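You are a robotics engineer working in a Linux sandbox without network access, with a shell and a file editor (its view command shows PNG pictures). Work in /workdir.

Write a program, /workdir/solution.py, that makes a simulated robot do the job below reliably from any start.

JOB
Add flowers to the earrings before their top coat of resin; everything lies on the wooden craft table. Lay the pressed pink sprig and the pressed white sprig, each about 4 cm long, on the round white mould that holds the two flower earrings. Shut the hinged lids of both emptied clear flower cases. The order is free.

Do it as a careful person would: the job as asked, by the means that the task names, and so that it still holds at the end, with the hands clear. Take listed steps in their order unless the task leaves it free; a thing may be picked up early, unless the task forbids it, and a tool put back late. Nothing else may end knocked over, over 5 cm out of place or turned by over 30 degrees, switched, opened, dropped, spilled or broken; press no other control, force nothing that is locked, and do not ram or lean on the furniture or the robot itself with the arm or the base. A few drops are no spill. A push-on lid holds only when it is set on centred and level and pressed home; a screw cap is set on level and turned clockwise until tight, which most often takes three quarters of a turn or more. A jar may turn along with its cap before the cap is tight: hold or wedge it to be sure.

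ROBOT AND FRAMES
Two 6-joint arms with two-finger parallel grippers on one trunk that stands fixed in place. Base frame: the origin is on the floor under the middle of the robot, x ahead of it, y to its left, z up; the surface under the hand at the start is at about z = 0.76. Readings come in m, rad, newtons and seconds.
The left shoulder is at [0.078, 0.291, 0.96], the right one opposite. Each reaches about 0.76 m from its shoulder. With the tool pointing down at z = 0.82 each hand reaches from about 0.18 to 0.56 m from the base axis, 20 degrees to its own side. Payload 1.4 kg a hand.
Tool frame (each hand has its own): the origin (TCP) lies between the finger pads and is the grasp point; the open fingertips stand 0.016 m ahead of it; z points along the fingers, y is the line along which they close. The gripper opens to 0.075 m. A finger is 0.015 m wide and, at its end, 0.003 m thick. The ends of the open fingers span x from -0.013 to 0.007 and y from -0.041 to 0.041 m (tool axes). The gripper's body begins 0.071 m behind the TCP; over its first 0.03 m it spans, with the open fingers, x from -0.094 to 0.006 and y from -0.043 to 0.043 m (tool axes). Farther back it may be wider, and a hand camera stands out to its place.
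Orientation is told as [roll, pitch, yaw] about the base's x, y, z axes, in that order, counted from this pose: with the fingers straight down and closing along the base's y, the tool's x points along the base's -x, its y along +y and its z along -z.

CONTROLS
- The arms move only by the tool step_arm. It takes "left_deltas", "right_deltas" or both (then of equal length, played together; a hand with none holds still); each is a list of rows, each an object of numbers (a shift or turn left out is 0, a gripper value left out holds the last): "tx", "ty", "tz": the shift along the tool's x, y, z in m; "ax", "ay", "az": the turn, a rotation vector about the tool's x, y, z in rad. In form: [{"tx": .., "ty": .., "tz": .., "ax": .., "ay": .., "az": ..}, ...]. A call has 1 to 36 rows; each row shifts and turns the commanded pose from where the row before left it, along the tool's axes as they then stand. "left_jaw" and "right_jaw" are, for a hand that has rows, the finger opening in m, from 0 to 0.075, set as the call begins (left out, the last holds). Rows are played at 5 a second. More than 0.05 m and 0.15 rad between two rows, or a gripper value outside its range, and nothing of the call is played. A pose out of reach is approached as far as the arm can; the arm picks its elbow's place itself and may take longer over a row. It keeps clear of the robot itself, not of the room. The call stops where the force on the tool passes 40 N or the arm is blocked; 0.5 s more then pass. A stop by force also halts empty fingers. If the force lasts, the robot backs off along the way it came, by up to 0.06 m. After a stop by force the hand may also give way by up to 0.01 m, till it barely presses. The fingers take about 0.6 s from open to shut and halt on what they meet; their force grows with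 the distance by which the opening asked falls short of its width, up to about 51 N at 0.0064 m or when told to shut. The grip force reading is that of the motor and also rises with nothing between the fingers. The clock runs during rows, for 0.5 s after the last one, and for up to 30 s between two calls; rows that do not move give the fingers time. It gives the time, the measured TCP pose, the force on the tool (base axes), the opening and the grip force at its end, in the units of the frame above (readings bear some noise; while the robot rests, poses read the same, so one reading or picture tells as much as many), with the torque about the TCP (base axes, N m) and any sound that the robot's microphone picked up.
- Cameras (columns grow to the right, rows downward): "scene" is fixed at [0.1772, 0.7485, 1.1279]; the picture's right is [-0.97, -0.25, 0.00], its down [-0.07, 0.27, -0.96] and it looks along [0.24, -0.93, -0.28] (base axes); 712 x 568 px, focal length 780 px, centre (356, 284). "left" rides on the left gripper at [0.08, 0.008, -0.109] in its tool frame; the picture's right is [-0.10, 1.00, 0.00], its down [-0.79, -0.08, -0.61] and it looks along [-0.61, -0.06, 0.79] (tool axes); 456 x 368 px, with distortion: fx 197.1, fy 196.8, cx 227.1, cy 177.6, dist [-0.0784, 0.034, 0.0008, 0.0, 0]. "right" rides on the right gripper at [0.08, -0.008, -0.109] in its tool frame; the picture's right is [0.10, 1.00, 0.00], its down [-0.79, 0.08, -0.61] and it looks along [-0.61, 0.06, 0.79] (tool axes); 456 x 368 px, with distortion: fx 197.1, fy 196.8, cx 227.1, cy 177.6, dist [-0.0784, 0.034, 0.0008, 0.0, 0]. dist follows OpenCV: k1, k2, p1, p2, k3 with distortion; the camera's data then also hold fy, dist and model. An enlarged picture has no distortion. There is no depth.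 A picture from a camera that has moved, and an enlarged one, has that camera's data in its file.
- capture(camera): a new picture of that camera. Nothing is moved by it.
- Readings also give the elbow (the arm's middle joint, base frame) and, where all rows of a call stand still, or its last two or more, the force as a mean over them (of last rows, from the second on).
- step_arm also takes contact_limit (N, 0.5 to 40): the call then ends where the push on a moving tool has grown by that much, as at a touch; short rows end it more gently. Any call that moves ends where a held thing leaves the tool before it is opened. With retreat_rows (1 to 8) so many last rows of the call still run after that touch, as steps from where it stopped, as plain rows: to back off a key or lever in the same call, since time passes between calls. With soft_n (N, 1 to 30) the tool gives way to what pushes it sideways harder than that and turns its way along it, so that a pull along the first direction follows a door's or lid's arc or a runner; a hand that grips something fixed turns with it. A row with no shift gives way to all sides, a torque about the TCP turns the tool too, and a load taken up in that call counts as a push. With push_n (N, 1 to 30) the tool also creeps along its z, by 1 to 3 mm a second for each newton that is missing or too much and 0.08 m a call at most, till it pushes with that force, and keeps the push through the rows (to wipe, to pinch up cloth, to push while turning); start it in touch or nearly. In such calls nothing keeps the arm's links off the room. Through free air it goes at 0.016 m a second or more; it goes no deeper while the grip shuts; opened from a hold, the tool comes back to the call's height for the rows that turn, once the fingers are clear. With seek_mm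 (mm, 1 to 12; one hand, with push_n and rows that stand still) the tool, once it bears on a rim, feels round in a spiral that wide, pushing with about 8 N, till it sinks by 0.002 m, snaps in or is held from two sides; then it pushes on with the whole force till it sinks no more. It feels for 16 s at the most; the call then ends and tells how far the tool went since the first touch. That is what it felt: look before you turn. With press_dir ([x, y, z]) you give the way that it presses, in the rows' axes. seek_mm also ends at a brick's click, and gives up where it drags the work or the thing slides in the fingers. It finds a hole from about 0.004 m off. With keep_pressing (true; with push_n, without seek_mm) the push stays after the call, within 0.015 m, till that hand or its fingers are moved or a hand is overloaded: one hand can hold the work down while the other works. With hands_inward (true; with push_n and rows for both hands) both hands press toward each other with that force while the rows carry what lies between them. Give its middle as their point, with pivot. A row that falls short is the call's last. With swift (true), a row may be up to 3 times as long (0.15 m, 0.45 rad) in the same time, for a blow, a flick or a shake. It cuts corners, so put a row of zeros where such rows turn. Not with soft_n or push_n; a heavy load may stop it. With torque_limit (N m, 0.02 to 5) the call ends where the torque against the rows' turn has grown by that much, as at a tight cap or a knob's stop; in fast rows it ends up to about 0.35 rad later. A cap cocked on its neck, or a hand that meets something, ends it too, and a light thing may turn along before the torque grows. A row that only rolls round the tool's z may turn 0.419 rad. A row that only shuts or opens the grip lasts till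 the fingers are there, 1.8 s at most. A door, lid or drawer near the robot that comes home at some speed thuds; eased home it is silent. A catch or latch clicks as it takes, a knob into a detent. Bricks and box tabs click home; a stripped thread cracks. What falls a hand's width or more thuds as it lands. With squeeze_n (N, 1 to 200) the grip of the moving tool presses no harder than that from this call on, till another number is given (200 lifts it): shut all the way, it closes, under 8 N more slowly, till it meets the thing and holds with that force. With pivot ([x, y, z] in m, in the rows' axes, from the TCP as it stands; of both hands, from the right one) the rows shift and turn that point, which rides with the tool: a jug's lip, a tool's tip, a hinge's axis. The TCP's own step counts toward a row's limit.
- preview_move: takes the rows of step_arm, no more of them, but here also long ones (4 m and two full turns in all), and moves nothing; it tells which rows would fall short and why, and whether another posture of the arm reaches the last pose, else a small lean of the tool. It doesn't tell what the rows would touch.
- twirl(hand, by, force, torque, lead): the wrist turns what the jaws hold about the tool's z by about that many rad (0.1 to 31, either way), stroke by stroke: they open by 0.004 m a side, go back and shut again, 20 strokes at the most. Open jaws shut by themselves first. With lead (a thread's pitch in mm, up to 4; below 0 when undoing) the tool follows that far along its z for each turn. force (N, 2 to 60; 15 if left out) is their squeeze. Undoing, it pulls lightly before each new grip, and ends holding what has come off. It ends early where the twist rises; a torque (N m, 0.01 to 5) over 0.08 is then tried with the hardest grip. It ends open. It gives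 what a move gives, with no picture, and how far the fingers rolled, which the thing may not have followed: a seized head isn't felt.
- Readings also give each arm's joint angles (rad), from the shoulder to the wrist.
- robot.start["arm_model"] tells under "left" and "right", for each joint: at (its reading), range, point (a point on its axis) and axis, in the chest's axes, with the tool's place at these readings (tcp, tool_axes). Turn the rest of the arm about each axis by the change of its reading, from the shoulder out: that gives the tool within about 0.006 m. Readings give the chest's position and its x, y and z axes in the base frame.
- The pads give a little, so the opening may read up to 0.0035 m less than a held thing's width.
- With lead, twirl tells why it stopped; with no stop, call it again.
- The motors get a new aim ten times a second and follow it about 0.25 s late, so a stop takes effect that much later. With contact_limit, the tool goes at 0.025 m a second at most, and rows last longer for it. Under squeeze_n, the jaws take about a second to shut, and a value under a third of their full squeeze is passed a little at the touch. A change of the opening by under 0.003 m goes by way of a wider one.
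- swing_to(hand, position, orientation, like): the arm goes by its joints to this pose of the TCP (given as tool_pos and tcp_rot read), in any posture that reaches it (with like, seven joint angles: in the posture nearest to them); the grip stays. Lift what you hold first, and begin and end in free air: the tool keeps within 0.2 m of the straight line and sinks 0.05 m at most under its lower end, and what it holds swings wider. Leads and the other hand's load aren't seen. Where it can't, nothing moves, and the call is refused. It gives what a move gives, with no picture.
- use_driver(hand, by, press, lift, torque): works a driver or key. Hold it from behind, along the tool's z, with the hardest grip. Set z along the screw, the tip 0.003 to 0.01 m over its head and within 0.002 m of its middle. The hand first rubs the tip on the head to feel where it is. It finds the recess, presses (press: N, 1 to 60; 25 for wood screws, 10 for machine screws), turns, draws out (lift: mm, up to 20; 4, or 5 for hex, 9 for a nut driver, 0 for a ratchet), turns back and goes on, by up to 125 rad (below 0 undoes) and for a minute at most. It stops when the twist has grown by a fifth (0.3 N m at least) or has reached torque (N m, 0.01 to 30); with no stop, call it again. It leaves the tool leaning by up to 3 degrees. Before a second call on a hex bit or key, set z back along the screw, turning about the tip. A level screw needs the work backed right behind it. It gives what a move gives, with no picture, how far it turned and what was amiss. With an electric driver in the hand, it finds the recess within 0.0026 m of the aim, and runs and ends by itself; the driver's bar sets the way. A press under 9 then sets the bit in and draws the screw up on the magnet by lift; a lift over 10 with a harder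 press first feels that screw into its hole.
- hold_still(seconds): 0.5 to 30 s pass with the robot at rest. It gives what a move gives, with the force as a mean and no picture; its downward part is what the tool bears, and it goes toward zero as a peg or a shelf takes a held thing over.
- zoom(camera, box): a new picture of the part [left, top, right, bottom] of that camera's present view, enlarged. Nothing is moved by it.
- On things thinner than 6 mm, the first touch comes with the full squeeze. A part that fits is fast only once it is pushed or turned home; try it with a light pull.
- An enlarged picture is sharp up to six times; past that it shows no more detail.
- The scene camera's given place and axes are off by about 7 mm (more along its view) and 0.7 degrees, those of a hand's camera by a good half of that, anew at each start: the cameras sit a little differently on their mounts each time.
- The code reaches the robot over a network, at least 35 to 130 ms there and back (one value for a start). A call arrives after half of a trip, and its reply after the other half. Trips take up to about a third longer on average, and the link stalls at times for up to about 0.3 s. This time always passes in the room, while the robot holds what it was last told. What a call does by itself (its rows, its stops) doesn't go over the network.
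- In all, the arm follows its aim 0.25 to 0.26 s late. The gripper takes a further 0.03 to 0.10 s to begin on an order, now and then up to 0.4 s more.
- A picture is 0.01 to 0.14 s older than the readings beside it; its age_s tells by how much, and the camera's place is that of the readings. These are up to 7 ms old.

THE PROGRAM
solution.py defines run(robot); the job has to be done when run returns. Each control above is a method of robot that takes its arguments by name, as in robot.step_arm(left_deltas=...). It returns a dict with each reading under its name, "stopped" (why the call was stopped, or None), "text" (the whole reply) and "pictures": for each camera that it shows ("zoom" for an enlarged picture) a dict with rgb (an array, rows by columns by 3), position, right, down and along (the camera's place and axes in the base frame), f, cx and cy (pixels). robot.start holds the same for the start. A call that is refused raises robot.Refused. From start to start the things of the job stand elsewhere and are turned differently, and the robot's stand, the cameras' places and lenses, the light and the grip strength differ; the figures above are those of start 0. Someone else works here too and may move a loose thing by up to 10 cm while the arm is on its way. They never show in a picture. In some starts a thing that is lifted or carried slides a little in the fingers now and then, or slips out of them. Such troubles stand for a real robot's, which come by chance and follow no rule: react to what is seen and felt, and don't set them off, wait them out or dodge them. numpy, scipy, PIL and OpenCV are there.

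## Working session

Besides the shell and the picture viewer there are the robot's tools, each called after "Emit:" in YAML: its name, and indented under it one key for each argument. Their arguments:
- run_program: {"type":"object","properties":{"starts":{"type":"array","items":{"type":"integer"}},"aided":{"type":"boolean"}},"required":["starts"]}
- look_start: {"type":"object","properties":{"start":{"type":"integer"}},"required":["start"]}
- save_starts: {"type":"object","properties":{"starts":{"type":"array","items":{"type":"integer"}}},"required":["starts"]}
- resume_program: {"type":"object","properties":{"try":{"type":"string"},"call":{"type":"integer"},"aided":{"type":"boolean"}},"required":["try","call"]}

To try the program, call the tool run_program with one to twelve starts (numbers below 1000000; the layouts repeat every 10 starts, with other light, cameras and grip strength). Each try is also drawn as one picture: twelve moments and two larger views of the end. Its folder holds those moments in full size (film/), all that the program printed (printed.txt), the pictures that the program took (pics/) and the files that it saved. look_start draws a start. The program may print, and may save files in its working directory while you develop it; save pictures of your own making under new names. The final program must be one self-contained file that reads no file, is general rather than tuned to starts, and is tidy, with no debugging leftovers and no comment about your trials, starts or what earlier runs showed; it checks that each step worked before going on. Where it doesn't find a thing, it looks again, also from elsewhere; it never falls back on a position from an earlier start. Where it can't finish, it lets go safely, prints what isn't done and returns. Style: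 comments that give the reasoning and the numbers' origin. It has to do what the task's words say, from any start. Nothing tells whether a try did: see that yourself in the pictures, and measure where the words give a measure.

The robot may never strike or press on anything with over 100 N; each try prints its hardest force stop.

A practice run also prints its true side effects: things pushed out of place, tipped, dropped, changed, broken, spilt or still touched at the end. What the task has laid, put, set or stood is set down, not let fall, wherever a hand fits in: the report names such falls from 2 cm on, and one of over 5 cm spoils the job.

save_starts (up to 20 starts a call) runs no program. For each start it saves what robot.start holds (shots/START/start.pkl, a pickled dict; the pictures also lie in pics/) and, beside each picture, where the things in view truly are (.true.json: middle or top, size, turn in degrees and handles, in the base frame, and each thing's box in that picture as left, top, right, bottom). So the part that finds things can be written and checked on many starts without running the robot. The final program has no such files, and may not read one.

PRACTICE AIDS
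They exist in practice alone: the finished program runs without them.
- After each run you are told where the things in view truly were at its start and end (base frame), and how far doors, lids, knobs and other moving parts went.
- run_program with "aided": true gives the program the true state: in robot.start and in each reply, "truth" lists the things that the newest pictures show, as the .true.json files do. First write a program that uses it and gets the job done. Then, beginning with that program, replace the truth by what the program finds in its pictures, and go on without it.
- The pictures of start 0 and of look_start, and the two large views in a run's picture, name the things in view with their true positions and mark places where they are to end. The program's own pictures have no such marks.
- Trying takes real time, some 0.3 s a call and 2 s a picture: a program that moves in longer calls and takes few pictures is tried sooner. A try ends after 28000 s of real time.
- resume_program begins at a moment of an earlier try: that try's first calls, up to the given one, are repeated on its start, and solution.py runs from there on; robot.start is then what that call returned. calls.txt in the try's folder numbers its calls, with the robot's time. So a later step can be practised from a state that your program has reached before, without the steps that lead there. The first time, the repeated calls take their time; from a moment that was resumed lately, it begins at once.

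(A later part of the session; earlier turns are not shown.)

Emit:
run_program:
  starts: [1040,2041,3042,4043,5044,6045,7046,8047,9048,10049]

```text
start 1040: the program ran to its end; ended at 222 s after 178 calls; force stops 0; side effects: none; picture: runs/018_start1040/film.png
truly, at the start (base frame, m): pressed sprig middle [0.289, -0.282, 0.761], turned -4.0 degrees; round silicone mould middle [0.5, -0.3, 0.765], turned -90.0 degrees; pressed sprig middle [0.441, -0.214, 0.761], turned 122.0 degrees; pink flower case lid middle [0.49, 0.105, 0.803], turned to 110.0 degrees (shut 0.0, open 125.0); white flower case lid middle [0.485, 0.205, 0.803], turned to 110.0 degrees (shut 0.0, open 125.0); white flower case middle [0.445, 0.205, 0.767], turned -90.0 degrees; pink flower case middle [0.45, 0.105, 0.767], turned -90.0 degrees; teardrop mould middle [0.48, 0.31, 0.764], turned -90.0 degrees; flower dish middle [0.455, -0.005, 0.767], turned -90.0 degrees; tweezers middle [0.47, -0.078, 0.764], turned 7.0 degrees; tweezer leaf middle [0.461, -0.074, 0.764], turned to -0.0 degrees (shut 0.0, open 5.0); agate palette middle [0.507, -0.219, 0.763], turned -90.0 degrees; silicone spatula middle [0.581, 0.317, 0.764], turned -20.0 degrees; flower earring middle [0.505, -0.282, 0.769], turned -90.0 degrees; thirty second key middle [0.698, 0.132, 0.847], slid to -0.0 (shut 0.0, open 0.002); flower earring middle [0.502, -0.318, 0.769], turned -90.0 degrees
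truly, at the end (base frame, m): pressed sprig middle [0.491, -0.306, 0.772], turned -68.0 degrees; round silicone mould middle [0.5, -0.3, 0.765], turned -90.0 degrees; pressed sprig middle [0.514, -0.296, 0.772], turned 123.0 degrees; pink flower case lid middle [0.444, 0.104, 0.775], turned to -0.0 degrees (shut 0.0, open 125.0); white flower case lid middle [0.44, 0.205, 0.775], turned to -0.0 degrees (shut 0.0, open 125.0); white flower case middle [0.441, 0.205, 0.767], turned -90.0 degrees; teardrop mould middle [0.48, 0.31, 0.764], turned -90.0 degrees; flower earring middle [0.502, -0.318, 0.769], turned -90.0 degrees; flower earring middle [0.505, -0.282, 0.769], turned -90.0 degrees; pointed cap middle [0.47, -0.465, 0.784], turned -90.0 degrees; agate palette middle [0.507, -0.219, 0.763], turned -90.0 degrees; pink flower case middle [0.445, 0.104, 0.767], turned -90.0 degrees; nozzle collar middle [0.565, -0.301, 0.779], turned 48.0 degrees; silicone spatula middle [0.581, 0.317, 0.764], turned -20.0 degrees; tweezers middle [0.47, -0.078, 0.764], turned 7.0 degrees; tweezer leaf middle [0.461, -0.074, 0.764], turned to -0.0 degrees (shut 0.0, open 5.0)
truly, parts that move: pink flower case lid turns from 0 (shut) to 125 (open) degrees: 110 at the start, -0 to 110 on the way, -0 at the end; white flower case lid turns from 0 (shut) to 125 (open) degrees: 110 at the start, -0 to 110 on the way, -0 at the end; tweezer leaf turns from 0 (shut) to 5 (open) degrees: -0 at the start, -0 to -0 on the way, -0 at the end; thirty second key slides from 0 (shut) to 2 (open) mm: -0 at the start, -0 to -0 on the way, -0 at the end; sixty second key slides from 0 (shut) to 2 (open) mm: -0 at the start, -0 to -0 on the way, -0 at the end; two minute key slides from 0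 (shut) to 2 (open) mm: -0 at the start, -0 to -0 on the way, -0 at the end; lamp drawer slides from 0 (shut) to 125 (open) mm: 0 at the start, 0 to 0 on the way, 0 at the end; stop key slides from 0 (shut) to 2 (open) mm: -0 at the start, -0 to -0 on the way, -0 at the end
Done.

start 2041: the program ran to its end; ended at 166 s after 134 calls; force stops 0; side effects: none; picture: runs/018_start2041/film.png
truly, at the start (base frame, m): pressed sprig middle [0.222, -0.086, 0.761], turned -98.0 degrees; round silicone mould middle [0.5, -0.25, 0.765], turned -90.0 degrees; pressed sprig middle [0.383, -0.168, 0.761], turned 21.0 degrees; pink flower case lid middle [0.49, 0.155, 0.803], turned to 110.0 degrees (shut 0.0, open 125.0); white flower case lid middle [0.485, 0.255, 0.803], turned to 110.0 degrees (shut 0.0, open 125.0); tweezers middle [0.47, -0.028, 0.764], turned 7.0 degrees; tweezer leaf middle [0.461, -0.024, 0.764], turned to -0.0 degrees (shut 0.0, open 5.0); flower dish middle [0.455, 0.045, 0.767], turned -90.0 degrees; agate palette middle [0.507, -0.169, 0.763], turned -90.0 degrees; white flower case middle [0.445, 0.255, 0.767], turned -90.0 degrees; pink flower case middle [0.45, 0.155, 0.767], turned -90.0 degrees; flower earring middle [0.505, -0.232, 0.769], turned -90.0 degrees; flower earring middle [0.502, -0.268, 0.769], turned -90.0 degrees; teardrop mould middle [0.48, 0.36, 0.764], turned -90.0 degrees; nozzle collar middle [0.565, -0.251, 0.779], turned 48.0 degrees; silicone spatula middle [0.581, 0.367, 0.764], turned -20.0 degrees
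truly, at the end (base frame, m): pressed sprig middle [0.49, -0.243, 0.772], turned -137.0 degrees; round silicone mould middle [0.5, -0.253, 0.765], turned -89.0 degrees; pressed sprig middle [0.502, -0.272, 0.772], turned 14.0 degrees; pink flower case lid middle [0.444, 0.155, 0.775], turned to -0.0 degrees (shut 0.0, open 125.0); white flower case lid middle [0.439, 0.254, 0.775], turned to -0.0 degrees (shut 0.0, open 125.0); white flower case middle [0.441, 0.254, 0.767], turned -90.0 degrees; pointed cap middle [0.47, -0.415, 0.784], turned -90.0 degrees; teardrop mould middle [0.48, 0.36, 0.764], turned -90.0 degrees; flower earring middle [0.502, -0.271, 0.769], turned -89.0 degrees; flower earring middle [0.505, -0.235, 0.769], turned -89.0 degrees; pink flower case middle [0.445, 0.155, 0.767], turned -90.0 degrees; agate palette middle [0.507, -0.169, 0.763], turned -90.0 degrees; finished ring middle [0.465, -0.507, 0.765], turned -70.0 degrees; nozzle collar middle [0.565, -0.251, 0.779], turned 48.0 degrees; trinket dish middle [0.465, -0.525, 0.767], turned -90.0 degrees; finished ring middle [0.465, -0.542, 0.765], turned -10.0 degrees
truly, parts that move: pink flower case lid turns from 0 (shut) to 125 (open) degrees: 110 at the start, -0 to 110 on the way, -0 at the end; white flower case lid turns from 0 (shut) to 125 (open) degrees: 110 at the start, -0 to 110 on the way, -0 at the end; tweezer leaf turns from 0 (shut) to 5 (open) degrees: -0 at the start, -0 to -0 on the way, -0 at the end; thirty second key slides from 0 (shut) to 2 (open) mm: -0 at the start, -0 to -0 on the way, -0 at the end; sixty second key slides from 0 (shut) to 2 (open) mm: -0 at the start, -0 to -0 on the way, -0 at the end; two minute key slides from 0 (shut) to 2 (open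) mm: -0 at the start, -0 to -0 on the way, -0 at the end; lamp drawer slides from 0 (shut) to 125 (open) mm: 0 at the start, 0 to 0 on the way, 0 at the end; stop key slides from 0 (shut) to 2 (open) mm: -0 at the start, -0 to -0 on the way, -0 at the end
Done.

start 3042: the program ran to its end; ended at 177 s after 142 calls; force stops 0; side effects: none; picture: runs/018_start3042/film.png
truly, at the start (base frame, m): pressed sprig middle [0.317, -0.283, 0.761], turned -140.0 degrees; round silicone mould middle [0.5, -0.3, 0.765], turned -90.0 degrees; pressed sprig middle [0.361, -0.273, 0.761], turned 5.0 degrees; pink flower case lid middle [0.49, 0.105, 0.803], turned to 110.0 degrees (shut 0.0, open 125.0); white flower case lid middle [0.485, 0.205, 0.803], turned to 110.0 degrees (shut 0.0, open 125.0); tweezers middle [0.47, -0.078, 0.764], turned 7.0 degrees; tweezer leaf middle [0.461, -0.074, 0.764], turned to -0.0 degrees (shut 0.0, open 5.0); pink flower case middle [0.45, 0.105, 0.767], turned -90.0 degrees; agate palette middle [0.507, -0.219, 0.763], turned -90.0 degrees; white flower case middle [0.445, 0.205, 0.767], turned -90.0 degrees; flower dish middle [0.455, -0.005, 0.767], turned -90.0 degrees; flower earring middle [0.505, -0.282, 0.769], turned -90.0 degrees; flower earring middle [0.502, -0.318, 0.769], turned -90.0 degrees; nozzle collar middle [0.565, -0.301, 0.779], turned 48.0 degrees; teardrop mould middle [0.48, 0.31, 0.764], turned -90.0 degrees; pointed cap middle [0.47, -0.465, 0.784], turned -90.0 degrees
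truly, at the end (base frame, m): pressed sprig middle [0.497, -0.31, 0.772], turned -142.0 degrees; round silicone mould middle [0.5, -0.3, 0.765], turned -90.0 degrees; pressed sprig middle [0.5, -0.293, 0.772], turned 25.0 degrees; pink flower case lid middle [0.442, 0.104, 0.775], turned to -0.0 degrees (shut 0.0, open 125.0); white flower case lid middle [0.439, 0.205, 0.775], turned to -0.0 degrees (shut 0.0, open 125.0); flower earring middle [0.502, -0.318, 0.769], turned -90.0 degrees; white flower case middle [0.44, 0.205, 0.767], turned -90.0 degrees; flower earring middle [0.505, -0.282, 0.769], turned -90.0 degrees; teardrop mould middle [0.48, 0.31, 0.764], turned -90.0 degrees; pointed cap middle [0.47, -0.465, 0.784], turned -90.0 degrees; agate palette middle [0.507, -0.219, 0.763], turned -90.0 degrees; nozzle collar middle [0.565, -0.301, 0.779], turned 48.0 degrees; pink flower case middle [0.444, 0.104, 0.767], turned -90.0 degrees; tweezers middle [0.47, -0.078, 0.764], turned 7.0 degrees; finished ring middle [0.465, -0.557, 0.765], turned -70.0 degrees; tweezer leaf middle [0.461, -0.074, 0.764], turned to -0.0 degrees (shut 0.0, open 5.0)
truly, parts that move: pink flower case lid turns from 0 (shut) to 125 (open) degrees: 110 at the start, -0 to 110 on the way, -0 at the end; white flower case lid turns from 0 (shut) to 125 (open) degrees: 110 at the start, -0 to 110 on the way, -0 at the end; tweezer leaf turns from 0 (shut) to 5 (open) degrees: -0 at the start, -0 to -0 on the way, -0 at the end; thirty second key slides from 0 (shut) to 2 (open) mm: -0 at the start, -0 to -0 on the way, -0 at the end; sixty second key slides from 0 (shut) to 2 (open) mm: -0 at the start, -0 to -0 on the way, -0 at the end; two minute key slides from 0 (shut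) to 2 (open) mm: -0 at the start, -0 to -0 on the way, -0 at the end; lamp drawer slides from 0 (shut) to 125 (open) mm: 0 at the start, 0 to 0 on the way, 0 at the end; stop key slides from 0 (shut) to 2 (open) mm: -0 at the start, -0 to -0 on the way, -0 at the end
Done.

start 4043: the program ran to its end; ended at 166 s after 127 calls; force stops 0; side effects: none; picture: runs/018_start4043/film.png
truly, at the start (base frame, m): pressed sprig middle [0.384, -0.294, 0.761], turned 103.0 degrees; round silicone mould middle [0.5, -0.35, 0.765], turned -90.0 degrees; pressed sprig middle [0.271, -0.189, 0.761], turned 137.0 degrees; pink flower case lid middle [0.49, 0.055, 0.803], turned to 110.0 degrees (shut 0.0, open 125.0); white flower case lid middle [0.485, 0.155, 0.803], turned to 110.0 degrees (shut 0.0, open 125.0); pink flower case middle [0.45, 0.055, 0.767], turned -90.0 degrees; white flower case middle [0.445, 0.155, 0.767], turned -90.0 degrees; flower dish middle [0.455, -0.055, 0.767], turned -90.0 degrees; teardrop mould middle [0.48, 0.26, 0.764], turned -90.0 degrees; pointed cap middle [0.47, -0.515, 0.784], turned -90.0 degrees; tweezer leaf middle [0.461, -0.124, 0.764], turned to -0.0 degrees (shut 0.0, open 5.0); tweezers middle [0.47, -0.128, 0.764], turned 7.0 degrees; finished ring middle [0.465, -0.607, 0.765], turned -70.0 degrees; flower earring middle [0.502, -0.368, 0.769], turned -90.0 degrees; trinket dish middle [0.465, -0.625, 0.767], turned -90.0 degrees; finished ring middle [0.464, -0.642, 0.765], turned -10.0 degrees
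truly, at the end (base frame, m): pressed sprig middle [0.502, -0.338, 0.772], turned 175.0 degrees; round silicone mould middle [0.5, -0.35, 0.765], turned -90.0 degrees; pressed sprig middle [0.502, -0.365, 0.772], turned -169.0 degrees; pink flower case lid middle [0.442, 0.055, 0.775], turned to -0.0 degrees (shut 0.0, open 125.0); white flower case lid middle [0.44, 0.154, 0.775], turned to -0.0 degrees (shut 0.0, open 125.0); flower earring middle [0.505, -0.332, 0.769], turned -90.0 degrees; flower earring middle [0.502, -0.368, 0.769], turned -90.0 degrees; teardrop mould middle [0.48, 0.26, 0.764], turned -90.0 degrees; agate palette middle [0.507, -0.269, 0.763], turned -90.0 degrees; white flower case middle [0.441, 0.154, 0.767], turned -90.0 degrees; pointed cap middle [0.47, -0.515, 0.784], turned -90.0 degrees; tweezers middle [0.47, -0.128, 0.764], turned 7.0 degrees; tweezer leaf middle [0.461, -0.124, 0.764], turned to -0.0 degrees (shut 0.0, open 5.0); nozzle collar middle [0.565, -0.351, 0.779], turned 48.0 degrees; flower dish middle [0.455, -0.055, 0.767], turned -90.0 degrees; silicone spatula middle [0.581, 0.267, 0.764], turned -20.0 degrees
truly, parts that move: pink flower case lid turns from 0 (shut) to 125 (open) degrees: 110 at the start, -0 to 110 on the way, -0 at the end; white flower case lid turns from 0 (shut) to 125 (open) degrees: 110 at the start, -0 to 110 on the way, -0 at the end; tweezer leaf turns from 0 (shut) to 5 (open) degrees: -0 at the start, -0 to -0 on the way, -0 at the end; thirty second key slides from 0 (shut) to 2 (open) mm: -0 at the start, -0 to -0 on the way, -0 at the end; sixty second key slides from 0 (shut) to 2 (open) mm: -0 at the start, -0 to -0 on the way, -0 at the end; two minute key slides from 0 (shut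) to 2 (open) mm: -0 at the start, -0 to -0 on the way, -0 at the end; stop key slides from 0 (shut) to 2 (open) mm: -0 at the start, -0 to -0 on the way, -0 at the end; lamp drawer slides from 0 (shut) to 125 (open) mm: 0 at the start, 0 to 0 on the way, 0 at the end
Done.

start 5044: the program ran to its end; ended at 161 s after 127 calls; force stops 0; side effects: none; picture: runs/018_start5044/film.png
truly, at the start (base frame, m): pressed sprig middle [0.43, -0.211, 0.761], turned -176.0 degrees; round silicone mould middle [0.5, -0.3, 0.765], turned -90.0 degrees; pressed sprig middle [0.224, -0.187, 0.761], turned -177.0 degrees; pink flower case lid middle [0.49, 0.105, 0.803], turned to 110.0 degrees (shut 0.0, open 125.0); white flower case lid middle [0.485, 0.205, 0.803], turned to 110.0 degrees (shut 0.0, open 125.0); pointed cap middle [0.47, -0.465, 0.784], turned -90.0 degrees; finished ring middle [0.465, -0.557, 0.765], turned -70.0 degrees; trinket dish middle [0.465, -0.575, 0.767], turned -90.0 degrees; finished ring middle [0.464, -0.592, 0.765], turned -10.0 degrees; torch button middle [0.422, -0.685, 0.773], slid to -0.0 (shut 0.0, open 0.002); curing torch middle [0.47, -0.685, 0.773], turned 0.0 degrees; mixing cup middle [0.57, -0.535, 0.78], turned -90.0 degrees; white flower case middle [0.445, 0.205, 0.767], turned -90.0 degrees; pink flower case middle [0.45, 0.105, 0.767], turned -90.0 degrees; flower earring middle [0.502, -0.318, 0.769], turned -90.0 degrees; mixing cup middle [0.6, -0.59, 0.78], turned -90.0 degrees
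truly, at the end (base frame, m): pressed sprig middle [0.499, -0.313, 0.772], turned -179.0 degrees; round silicone mould middle [0.5, -0.299, 0.765], turned -91.0 degrees; pressed sprig middle [0.504, -0.286, 0.772], turned 168.0 degrees; pink flower case lid middle [0.443, 0.105, 0.775], turned to -0.0 degrees (shut 0.0, open 125.0); white flower case lid middle [0.439, 0.205, 0.775], turned to -0.0 degrees (shut 0.0, open 125.0); teardrop mould middle [0.48, 0.31, 0.764], turned -90.0 degrees; white flower case middle [0.44, 0.205, 0.767], turned -90.0 degrees; flower earring middle [0.502, -0.317, 0.769], turned -91.0 degrees; flower earring middle [0.505, -0.282, 0.769], turned -90.0 degrees; agate palette middle [0.507, -0.219, 0.763], turned -90.0 degrees; pink flower case middle [0.445, 0.105, 0.767], turned -90.0 degrees; silicone spatula middle [0.581, 0.317, 0.764], turned -20.0 degrees; nozzle collar middle [0.565, -0.301, 0.779], turned 48.0 degrees; tweezers middle [0.47, -0.078, 0.764], turned 7.0 degrees; tweezer leaf middle [0.461, -0.074, 0.764], turned to -0.0 degrees (shut 0.0, open 5.0); finished ring middle [0.465, -0.557, 0.765], turned -70.0 degrees
truly, parts that move: pink flower case lid turns from 0 (shut) to 125 (open) degrees: 110 at the start, 0 to 110 on the way, -0 at the end; white flower case lid turns from 0 (shut) to 125 (open) degrees: 110 at the start, -0 to 110 on the way, -0 at the end; torch button slides from 0 (shut) to 2 (open) mm: -0 at the start, -0 to -0 on the way, -0 at the end; tweezer leaf turns from 0 (shut) to 5 (open) degrees: -0 at the start, -0 to -0 on the way, -0 at the end; thirty second key slides from 0 (shut) to 2 (open) mm: -0 at the start, -0 to -0 on the way, -0 at the end; sixty second key slides from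 0 (shut) to 2 (open) mm: -0 at the start, -0 to -0 on the way, -0 at the end; two minute key slides from 0 (shut) to 2 (open) mm: -0 at the start, -0 to -0 on the way, -0 at the end; stop key slides from 0 (shut) to 2 (open) mm: -0 at the start, -0 to -0 on the way, -0 at the end
Done.

start 6045: the program ran to its end; ended at 173 s after 129 calls; force stops 0; side effects: none; picture: runs/018_start6045/film.png
truly, at the start (base frame, m): pressed sprig middle [0.415, -0.008, 0.761], turned -43.0 degrees; round silicone mould middle [0.55, -0.25, 0.765], turned -90.0 degrees; pressed sprig middle [0.468, -0.242, 0.761], turned -81.0 degrees; pink flower case lid middle [0.54, 0.155, 0.803], turned to 110.0 degrees (shut 0.0, open 125.0); white flower case lid middle [0.535, 0.255, 0.803], turned to 110.0 degrees (shut 0.0, open 125.0); pink flower case middle [0.5, 0.155, 0.767], turned -90.0 degrees; white flower case middle [0.495, 0.255, 0.767], turned -90.0 degrees; flower dish middle [0.505, 0.045, 0.767], turned -90.0 degrees; teardrop mould middle [0.53, 0.36, 0.764], turned -90.0 degrees; tweezer leaf middle [0.511, -0.024, 0.764], turned to -0.0 degrees (shut 0.0, open 5.0); tweezers middle [0.52, -0.028, 0.764], turned 7.0 degrees; silicone spatula middle [0.631, 0.367, 0.764], turned -20.0 degrees; agate palette middle [0.557, -0.169, 0.763], turned -90.0 degrees; thirty second key middle [0.748, 0.182, 0.847], slid to -0.0 (shut 0.0, open 0.002); sixty second key middle [0.748, 0.159, 0.847], slid to -0.0 (shut 0.0, open 0.002); two minute key middle [0.748, 0.136, 0.847], slid to -0.0 (shut 0.0, open 0.002)
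truly, at the end (base frame, m): pressed sprig middle [0.534, -0.255, 0.772], turned -67.0 degrees; round silicone mould middle [0.55, -0.25, 0.765], turned -90.0 degrees; pressed sprig middle [0.564, -0.25, 0.772], turned -83.0 degrees; pink flower case lid middle [0.492, 0.156, 0.775], turned to -0.0 degrees (shut 0.0, open 125.0); white flower case lid middle [0.49, 0.255, 0.775], turned to -0.0 degrees (shut 0.0, open 125.0); white flower case middle [0.491, 0.255, 0.767], turned -89.0 degrees; pointed cap middle [0.52, -0.415, 0.784], turned -90.0 degrees; teardrop mould middle [0.53, 0.36, 0.764], turned -90.0 degrees; flower earring middle [0.552, -0.268, 0.769], turned -90.0 degrees; pink flower case middle [0.493, 0.156, 0.767], turned -90.0 degrees; flower earring middle [0.555, -0.232, 0.769], turned -90.0 degrees; finished ring middle [0.515, -0.507, 0.765], turned -70.0 degrees; agate palette middle [0.557, -0.169, 0.763], turned -90.0 degrees; trinket dish middle [0.515, -0.525, 0.767], turned -90.0 degrees; finished ring middle [0.514, -0.542, 0.765], turned -10.0 degrees; nozzle collar middle [0.615, -0.251, 0.779], turned 48.0 degrees
truly, parts that move: pink flower case lid turns from 0 (shut) to 125 (open) degrees: 110 at the start, -0 to 110 on the way, -0 at the end; white flower case lid turns from 0 (shut) to 125 (open) degrees: 110 at the start, -0 to 110 on the way, -0 at the end; tweezer leaf turns from 0 (shut) to 5 (open) degrees: -0 at the start, -0 to -0 on the way, -0 at the end; thirty second key slides from 0 (shut) to 2 (open) mm: -0 at the start, -0 to -0 on the way, -0 at the end; sixty second key slides from 0 (shut) to 2 (open) mm: -0 at the start, -0 to -0 on the way, -0 at the end; two minute key slides from 0 (shut) to 2 (open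) mm: -0 at the start, -0 to -0 on the way, -0 at the end; lamp drawer slides from 0 (shut) to 125 (open) mm: 0 at the start, 0 to 0 on the way, 0 at the end; stop key slides from 0 (shut) to 2 (open) mm: -0 at the start, -0 to -0 on the way, -0 at the end
Done.

start 7046: the program ran to its end; ended at 171 s after 127 calls; force stops 0; side effects: none; picture: runs/018_start7046/film.png
truly, at the start (base frame, m): pressed sprig middle [0.297, -0.184, 0.761], turned 72.0 degrees; round silicone mould middle [0.55, -0.3, 0.765], turned -90.0 degrees; pressed sprig middle [0.378, -0.285, 0.761], turned -101.0 degrees; pink flower case lid middle [0.54, 0.105, 0.803], turned to 110.0 degrees (shut 0.0, open 125.0); white flower case lid middle [0.535, 0.205, 0.803], turned to 110.0 degrees (shut 0.0, open 125.0); tweezers middle [0.52, -0.078, 0.764], turned 7.0 degrees; tweezer leaf middle [0.511, -0.074, 0.764], turned to -0.0 degrees (shut 0.0, open 5.0); agate palette middle [0.557, -0.219, 0.763], turned -90.0 degrees; flower dish middle [0.505, -0.005, 0.767], turned -90.0 degrees; flower earring middle [0.555, -0.282, 0.769], turned -90.0 degrees; flower earring middle [0.552, -0.318, 0.769], turned -90.0 degrees; white flower case middle [0.495, 0.205, 0.767], turned -90.0 degrees; pink flower case middle [0.5, 0.105, 0.767], turned -90.0 degrees; nozzle collar middle [0.615, -0.301, 0.779], turned 48.0 degrees; teardrop mould middle [0.53, 0.31, 0.764], turned -90.0 degrees; pointed cap middle [0.52, -0.465, 0.784], turned -90.0 degrees
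truly, at the end (base frame, m): pressed sprig middle [0.536, -0.298, 0.772], turned 93.0 degrees; round silicone mould middle [0.55, -0.3, 0.765], turned -90.0 degrees; pressed sprig middle [0.562, -0.295, 0.772], turned -72.0 degrees; pink flower case lid middle [0.495, 0.105, 0.775], turned to -0.0 degrees (shut 0.0, open 125.0); white flower case lid middle [0.489, 0.206, 0.775], turned to -0.0 degrees (shut 0.0, open 125.0); white flower case middle [0.49, 0.205, 0.767], turned -90.0 degrees; teardrop mould middle [0.53, 0.31, 0.764], turned -90.0 degrees; flower earring middle [0.552, -0.318, 0.769], turned -90.0 degrees; flower earring middle [0.555, -0.282, 0.769], turned -90.0 degrees; agate palette middle [0.557, -0.219, 0.763], turned -90.0 degrees; pink flower case middle [0.496, 0.105, 0.767], turned -90.0 degrees; tweezers middle [0.52, -0.078, 0.764], turned 7.0 degrees; nozzle collar middle [0.615, -0.301, 0.779], turned 48.0 degrees; tweezer leaf middle [0.511, -0.074, 0.764], turned to -0.0 degrees (shut 0.0, open 5.0); finished ring middle [0.515, -0.557, 0.765], turned -70.0 degrees; silicone spatula middle [0.631, 0.317, 0.764], turned -20.0 degrees
truly, parts that move: pink flower case lid turns from 0 (shut) to 125 (open) degrees: 110 at the start, -0 to 110 on the way, -0 at the end; white flower case lid turns from 0 (shut) to 125 (open) degrees: 110 at the start, -0 to 110 on the way, -0 at the end; tweezer leaf turns from 0 (shut) to 5 (open) degrees: -0 at the start, -0 to -0 on the way, -0 at the end; two minute key slides from 0 (shut) to 2 (open) mm: -0 at the start, -0 to -0 on the way, -0 at the end; stop key slides from 0 (shut) to 2 (open) mm: -0 at the start, -0 to -0 on the way, -0 at the end; lamp drawer slides from 0 (shut) to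 125 (open) mm: 0 at the start, 0 to 0 on the way, 0 at the end
Done.

start 8047: the program ran to its end; ended at 165 s after 129 calls; force stops 0; side effects: none; picture: runs/018_start8047/film.png
truly, at the start (base frame, m): pressed sprig middle [0.426, -0.19, 0.761], turned -159.0 degrees; round silicone mould middle [0.5, -0.3, 0.765], turned -90.0 degrees; pressed sprig middle [0.288, -0.402, 0.761], turned -85.0 degrees; pink flower case lid middle [0.49, 0.105, 0.803], turned to 110.0 degrees (shut 0.0, open 125.0); white flower case lid middle [0.485, 0.205, 0.803], turned to 110.0 degrees (shut 0.0, open 125.0); white flower case middle [0.445, 0.205, 0.767], turned -90.0 degrees; pink flower case middle [0.45, 0.105, 0.767], turned -90.0 degrees; pointed cap middle [0.47, -0.465, 0.784], turned -90.0 degrees; flower dish middle [0.455, -0.005, 0.767], turned -90.0 degrees; finished ring middle [0.465, -0.557, 0.765], turned -70.0 degrees; teardrop mould middle [0.48, 0.31, 0.764], turned -90.0 degrees; trinket dish middle [0.465, -0.575, 0.767], turned -90.0 degrees; flower earring middle [0.502, -0.318, 0.769], turned -90.0 degrees; tweezer leaf middle [0.461, -0.074, 0.764], turned to -0.0 degrees (shut 0.0, open 5.0); torch button middle [0.422, -0.685, 0.773], slid to -0.0 (shut 0.0, open 0.002); tweezers middle [0.47, -0.078, 0.764], turned 7.0 degrees
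truly, at the end (base frame, m): pressed sprig middle [0.5, -0.287, 0.772], turned -176.0 degrees; round silicone mould middle [0.5, -0.3, 0.765], turned -90.0 degrees; pressed sprig middle [0.498, -0.314, 0.772], turned -14.0 degrees; pink flower case lid middle [0.444, 0.105, 0.775], turned to -0.0 degrees (shut 0.0, open 125.0); white flower case lid middle [0.44, 0.205, 0.775], turned to -0.0 degrees (shut 0.0, open 125.0); white flower case middle [0.441, 0.205, 0.767], turned -90.0 degrees; flower earring middle [0.502, -0.318, 0.769], turned -90.0 degrees; teardrop mould middle [0.48, 0.31, 0.764], turned -90.0 degrees; flower earring middle [0.505, -0.282, 0.769], turned -90.0 degrees; pointed cap middle [0.47, -0.465, 0.784], turned -90.0 degrees; agate palette middle [0.507, -0.219, 0.763], turned -90.0 degrees; nozzle collar middle [0.565, -0.301, 0.779], turned 48.0 degrees; pink flower case middle [0.445, 0.105, 0.767], turned -90.0 degrees; tweezers middle [0.47, -0.078, 0.764], turned 7.0 degrees; tweezer leaf middle [0.461, -0.074, 0.764], turned to -0.0 degrees (shut 0.0, open 5.0); finished ring middle [0.465, -0.557, 0.765], turned -70.0 degrees
truly, parts that move: pink flower case lid turns from 0 (shut) to 125 (open) degrees: 110 at the start, -0 to 110 on the way, -0 at the end; white flower case lid turns from 0 (shut) to 125 (open) degrees: 110 at the start, -0 to 110 on the way, -0 at the end; tweezer leaf turns from 0 (shut) to 5 (open) degrees: -0 at the start, -0 to -0 on the way, -0 at the end; torch button slides from 0 (shut) to 2 (open) mm: -0 at the start, -0 to -0 on the way, -0 at the end; thirty second key slides from 0 (shut) to 2 (open) mm: -0 at the start, -0 to -0 on the way, -0 at the end; sixty second key slides from 0 (shut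) to 2 (open) mm: -0 at the start, -0 to -0 on the way, -0 at the end; two minute key slides from 0 (shut) to 2 (open) mm: -0 at the start, -0 to -0 on the way, -0 at the end; lamp drawer slides from 0 (shut) to 125 (open) mm: 0 at the start, 0 to 0 on the way, 0 at the end
Done.

start 9048: the program ran to its end; ended at 188 s after 144 calls; force stops 0; side effects: none; picture: runs/018_start9048/film.png
truly, at the start (base frame, m): pressed sprig middle [0.305, -0.152, 0.761], turned 121.0 degrees; round silicone mould middle [0.5, -0.3, 0.765], turned -90.0 degrees; pressed sprig middle [0.374, -0.135, 0.761], turned 152.0 degrees; pink flower case lid middle [0.49, 0.105, 0.803], turned to 110.0 degrees (shut 0.0, open 125.0); white flower case lid middle [0.485, 0.205, 0.803], turned to 110.0 degrees (shut 0.0, open 125.0); pink flower case middle [0.45, 0.105, 0.767], turned -90.0 degrees; white flower case middle [0.445, 0.205, 0.767], turned -90.0 degrees; flower dish middle [0.455, -0.005, 0.767], turned -90.0 degrees; tweezer leaf middle [0.461, -0.074, 0.764], turned to -0.0 degrees (shut 0.0, open 5.0); tweezers middle [0.47, -0.078, 0.764], turned 7.0 degrees; teardrop mould middle [0.48, 0.31, 0.764], turned -90.0 degrees; agate palette middle [0.507, -0.219, 0.763], turned -90.0 degrees; silicone spatula middle [0.581, 0.317, 0.764], turned -20.0 degrees; flower earring middle [0.505, -0.282, 0.769], turned -90.0 degrees; sixty second key middle [0.698, 0.109, 0.847], slid to -0.0 (shut 0.0, open 0.002); two minute key middle [0.698, 0.086, 0.847], slid to -0.0 (shut 0.0, open 0.002)
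truly, at the end (base frame, m): pressed sprig middle [0.491, -0.308, 0.772], turned -55.0 degrees; round silicone mould middle [0.5, -0.3, 0.765], turned -90.0 degrees; pressed sprig middle [0.515, -0.295, 0.772], turned 123.0 degrees; pink flower case lid middle [0.442, 0.104, 0.775], turned to -0.0 degrees (shut 0.0, open 125.0); white flower case lid middle [0.44, 0.205, 0.775], turned to -0.0 degrees (shut 0.0, open 125.0); teardrop mould middle [0.48, 0.31, 0.764], turned -90.0 degrees; white flower case middle [0.441, 0.205, 0.767], turned -90.0 degrees; flower earring middle [0.502, -0.318, 0.769], turned -90.0 degrees; flower earring middle [0.505, -0.282, 0.769], turned -90.0 degrees; agate palette middle [0.507, -0.219, 0.763], turned -90.0 degrees; pink flower case middle [0.443, 0.104, 0.767], turned -90.0 degrees; silicone spatula middle [0.581, 0.317, 0.764], turned -20.0 degrees; nozzle collar middle [0.565, -0.301, 0.779], turned 48.0 degrees; finished ring middle [0.465, -0.557, 0.765], turned -70.0 degrees; tweezers middle [0.47, -0.078, 0.764], turned 7.0 degrees; tweezer leaf middle [0.461, -0.074, 0.764], turned to -0.0 degrees (shut 0.0, open 5.0)
truly, parts that move: pink flower case lid turns from 0 (shut) to 125 (open) degrees: 110 at the start, -0 to 110 on the way, -0 at the end; white flower case lid turns from 0 (shut) to 125 (open) degrees: 110 at the start, -0 to 110 on the way, -0 at the end; tweezer leaf turns from 0 (shut) to 5 (open) degrees: -0 at the start, -0 to -0 on the way, -0 at the end; sixty second key slides from 0 (shut) to 2 (open) mm: -0 at the start, -0 to -0 on the way, -0 at the end; two minute key slides from 0 (shut) to 2 (open) mm: -0 at the start, -0 to -0 on the way, -0 at the end; stop key slides from 0 (shut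) to 2 (open) mm: -0 at the start, -0 to -0 on the way, -0 at the end; lamp drawer slides from 0 (shut) to 125 (open) mm: 0 at the start, 0 to 0 on the way, 0 at the end
Done.

start 10049: the program ran to its end; ended at 175 s after 129 calls; force stops 0; side effects: none; picture: runs/018_start10049/film.png
truly, at the start (base frame, m): pressed sprig middle [0.401, -0.273, 0.761], turned 150.0 degrees; round silicone mould middle [0.55, -0.25, 0.765], turned -90.0 degrees; pressed sprig middle [0.254, -0.178, 0.761], turned -1.0 degrees; pink flower case lid middle [0.54, 0.155, 0.803], turned to 110.0 degrees (shut 0.0, open 125.0); white flower case lid middle [0.535, 0.255, 0.803], turned to 110.0 degrees (shut 0.0, open 125.0); white flower case middle [0.495, 0.255, 0.767], turned -90.0 degrees; pink flower case middle [0.5, 0.155, 0.767], turned -90.0 degrees; teardrop mould middle [0.53, 0.36, 0.764], turned -90.0 degrees; tweezers middle [0.52, -0.028, 0.764], turned 7.0 degrees; tweezer leaf middle [0.511, -0.024, 0.764], turned to -0.0 degrees (shut 0.0, open 5.0); flower dish middle [0.505, 0.045, 0.767], turned -90.0 degrees; agate palette middle [0.557, -0.169, 0.763], turned -90.0 degrees; silicone spatula middle [0.631, 0.367, 0.764], turned -20.0 degrees; flower earring middle [0.555, -0.232, 0.769], turned -90.0 degrees; flower earring middle [0.552, -0.268, 0.769], turned -90.0 degrees; thirty second key middle [0.748, 0.182, 0.847], slid to -0.0 (shut 0.0, open 0.002)
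truly, at the end (base frame, m): pressed sprig middle [0.539, -0.248, 0.772], turned -97.0 degrees; round silicone mould middle [0.55, -0.25, 0.765], turned -90.0 degrees; pressed sprig middle [0.566, -0.246, 0.772], turned 112.0 degrees; pink flower case lid middle [0.492, 0.156, 0.775], turned to -0.0 degrees (shut 0.0, open 125.0); white flower case lid middle [0.489, 0.255, 0.775], turned to -0.0 degrees (shut 0.0, open 125.0); white flower case middle [0.49, 0.255, 0.767], turned -91.0 degrees; pointed cap middle [0.52, -0.415, 0.784], turned -90.0 degrees; teardrop mould middle [0.53, 0.36, 0.764], turned -90.0 degrees; pink flower case middle [0.493, 0.156, 0.767], turned -90.0 degrees; flower earring middle [0.552, -0.268, 0.769], turned -90.0 degrees; flower earring middle [0.555, -0.232, 0.769], turned -90.0 degrees; finished ring middle [0.515, -0.507, 0.765], turned -70.0 degrees; trinket dish middle [0.515, -0.525, 0.767], turned -90.0 degrees; agate palette middle [0.557, -0.169, 0.763], turned -90.0 degrees; finished ring middle [0.515, -0.542, 0.765], turned -10.0 degrees; nozzle collar middle [0.615, -0.251, 0.779], turned 48.0 degrees
truly, parts that move: pink flower case lid turns from 0 (shut) to 125 (open) degrees: 110 at the start, -0 to 110 on the way, -0 at the end; white flower case lid turns from 0 (shut) to 125 (open) degrees: 110 at the start, -0 to 110 on the way, -0 at the end; tweezer leaf turns from 0 (shut) to 5 (open) degrees: -0 at the start, -0 to -0 on the way, -0 at the end; thirty second key slides from 0 (shut) to 2 (open) mm: -0 at the start, -0 to -0 on the way, -0 at the end; sixty second key slides from 0 (shut) to 2 (open) mm: -0 at the start, -0 to -0 on the way, -0 at the end; two minute key slides from 0 (shut) to 2 (open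) mm: -0 at the start, -0 to -0 on the way, -0 at the end; lamp drawer slides from 0 (shut) to 125 (open) mm: 0 at the start, 0 to 0 on the way, 0 at the end; stop key slides from 0 (shut) to 2 (open) mm: -0 at the start, -0 to -0 on the way, -0 at the end
Done.
```

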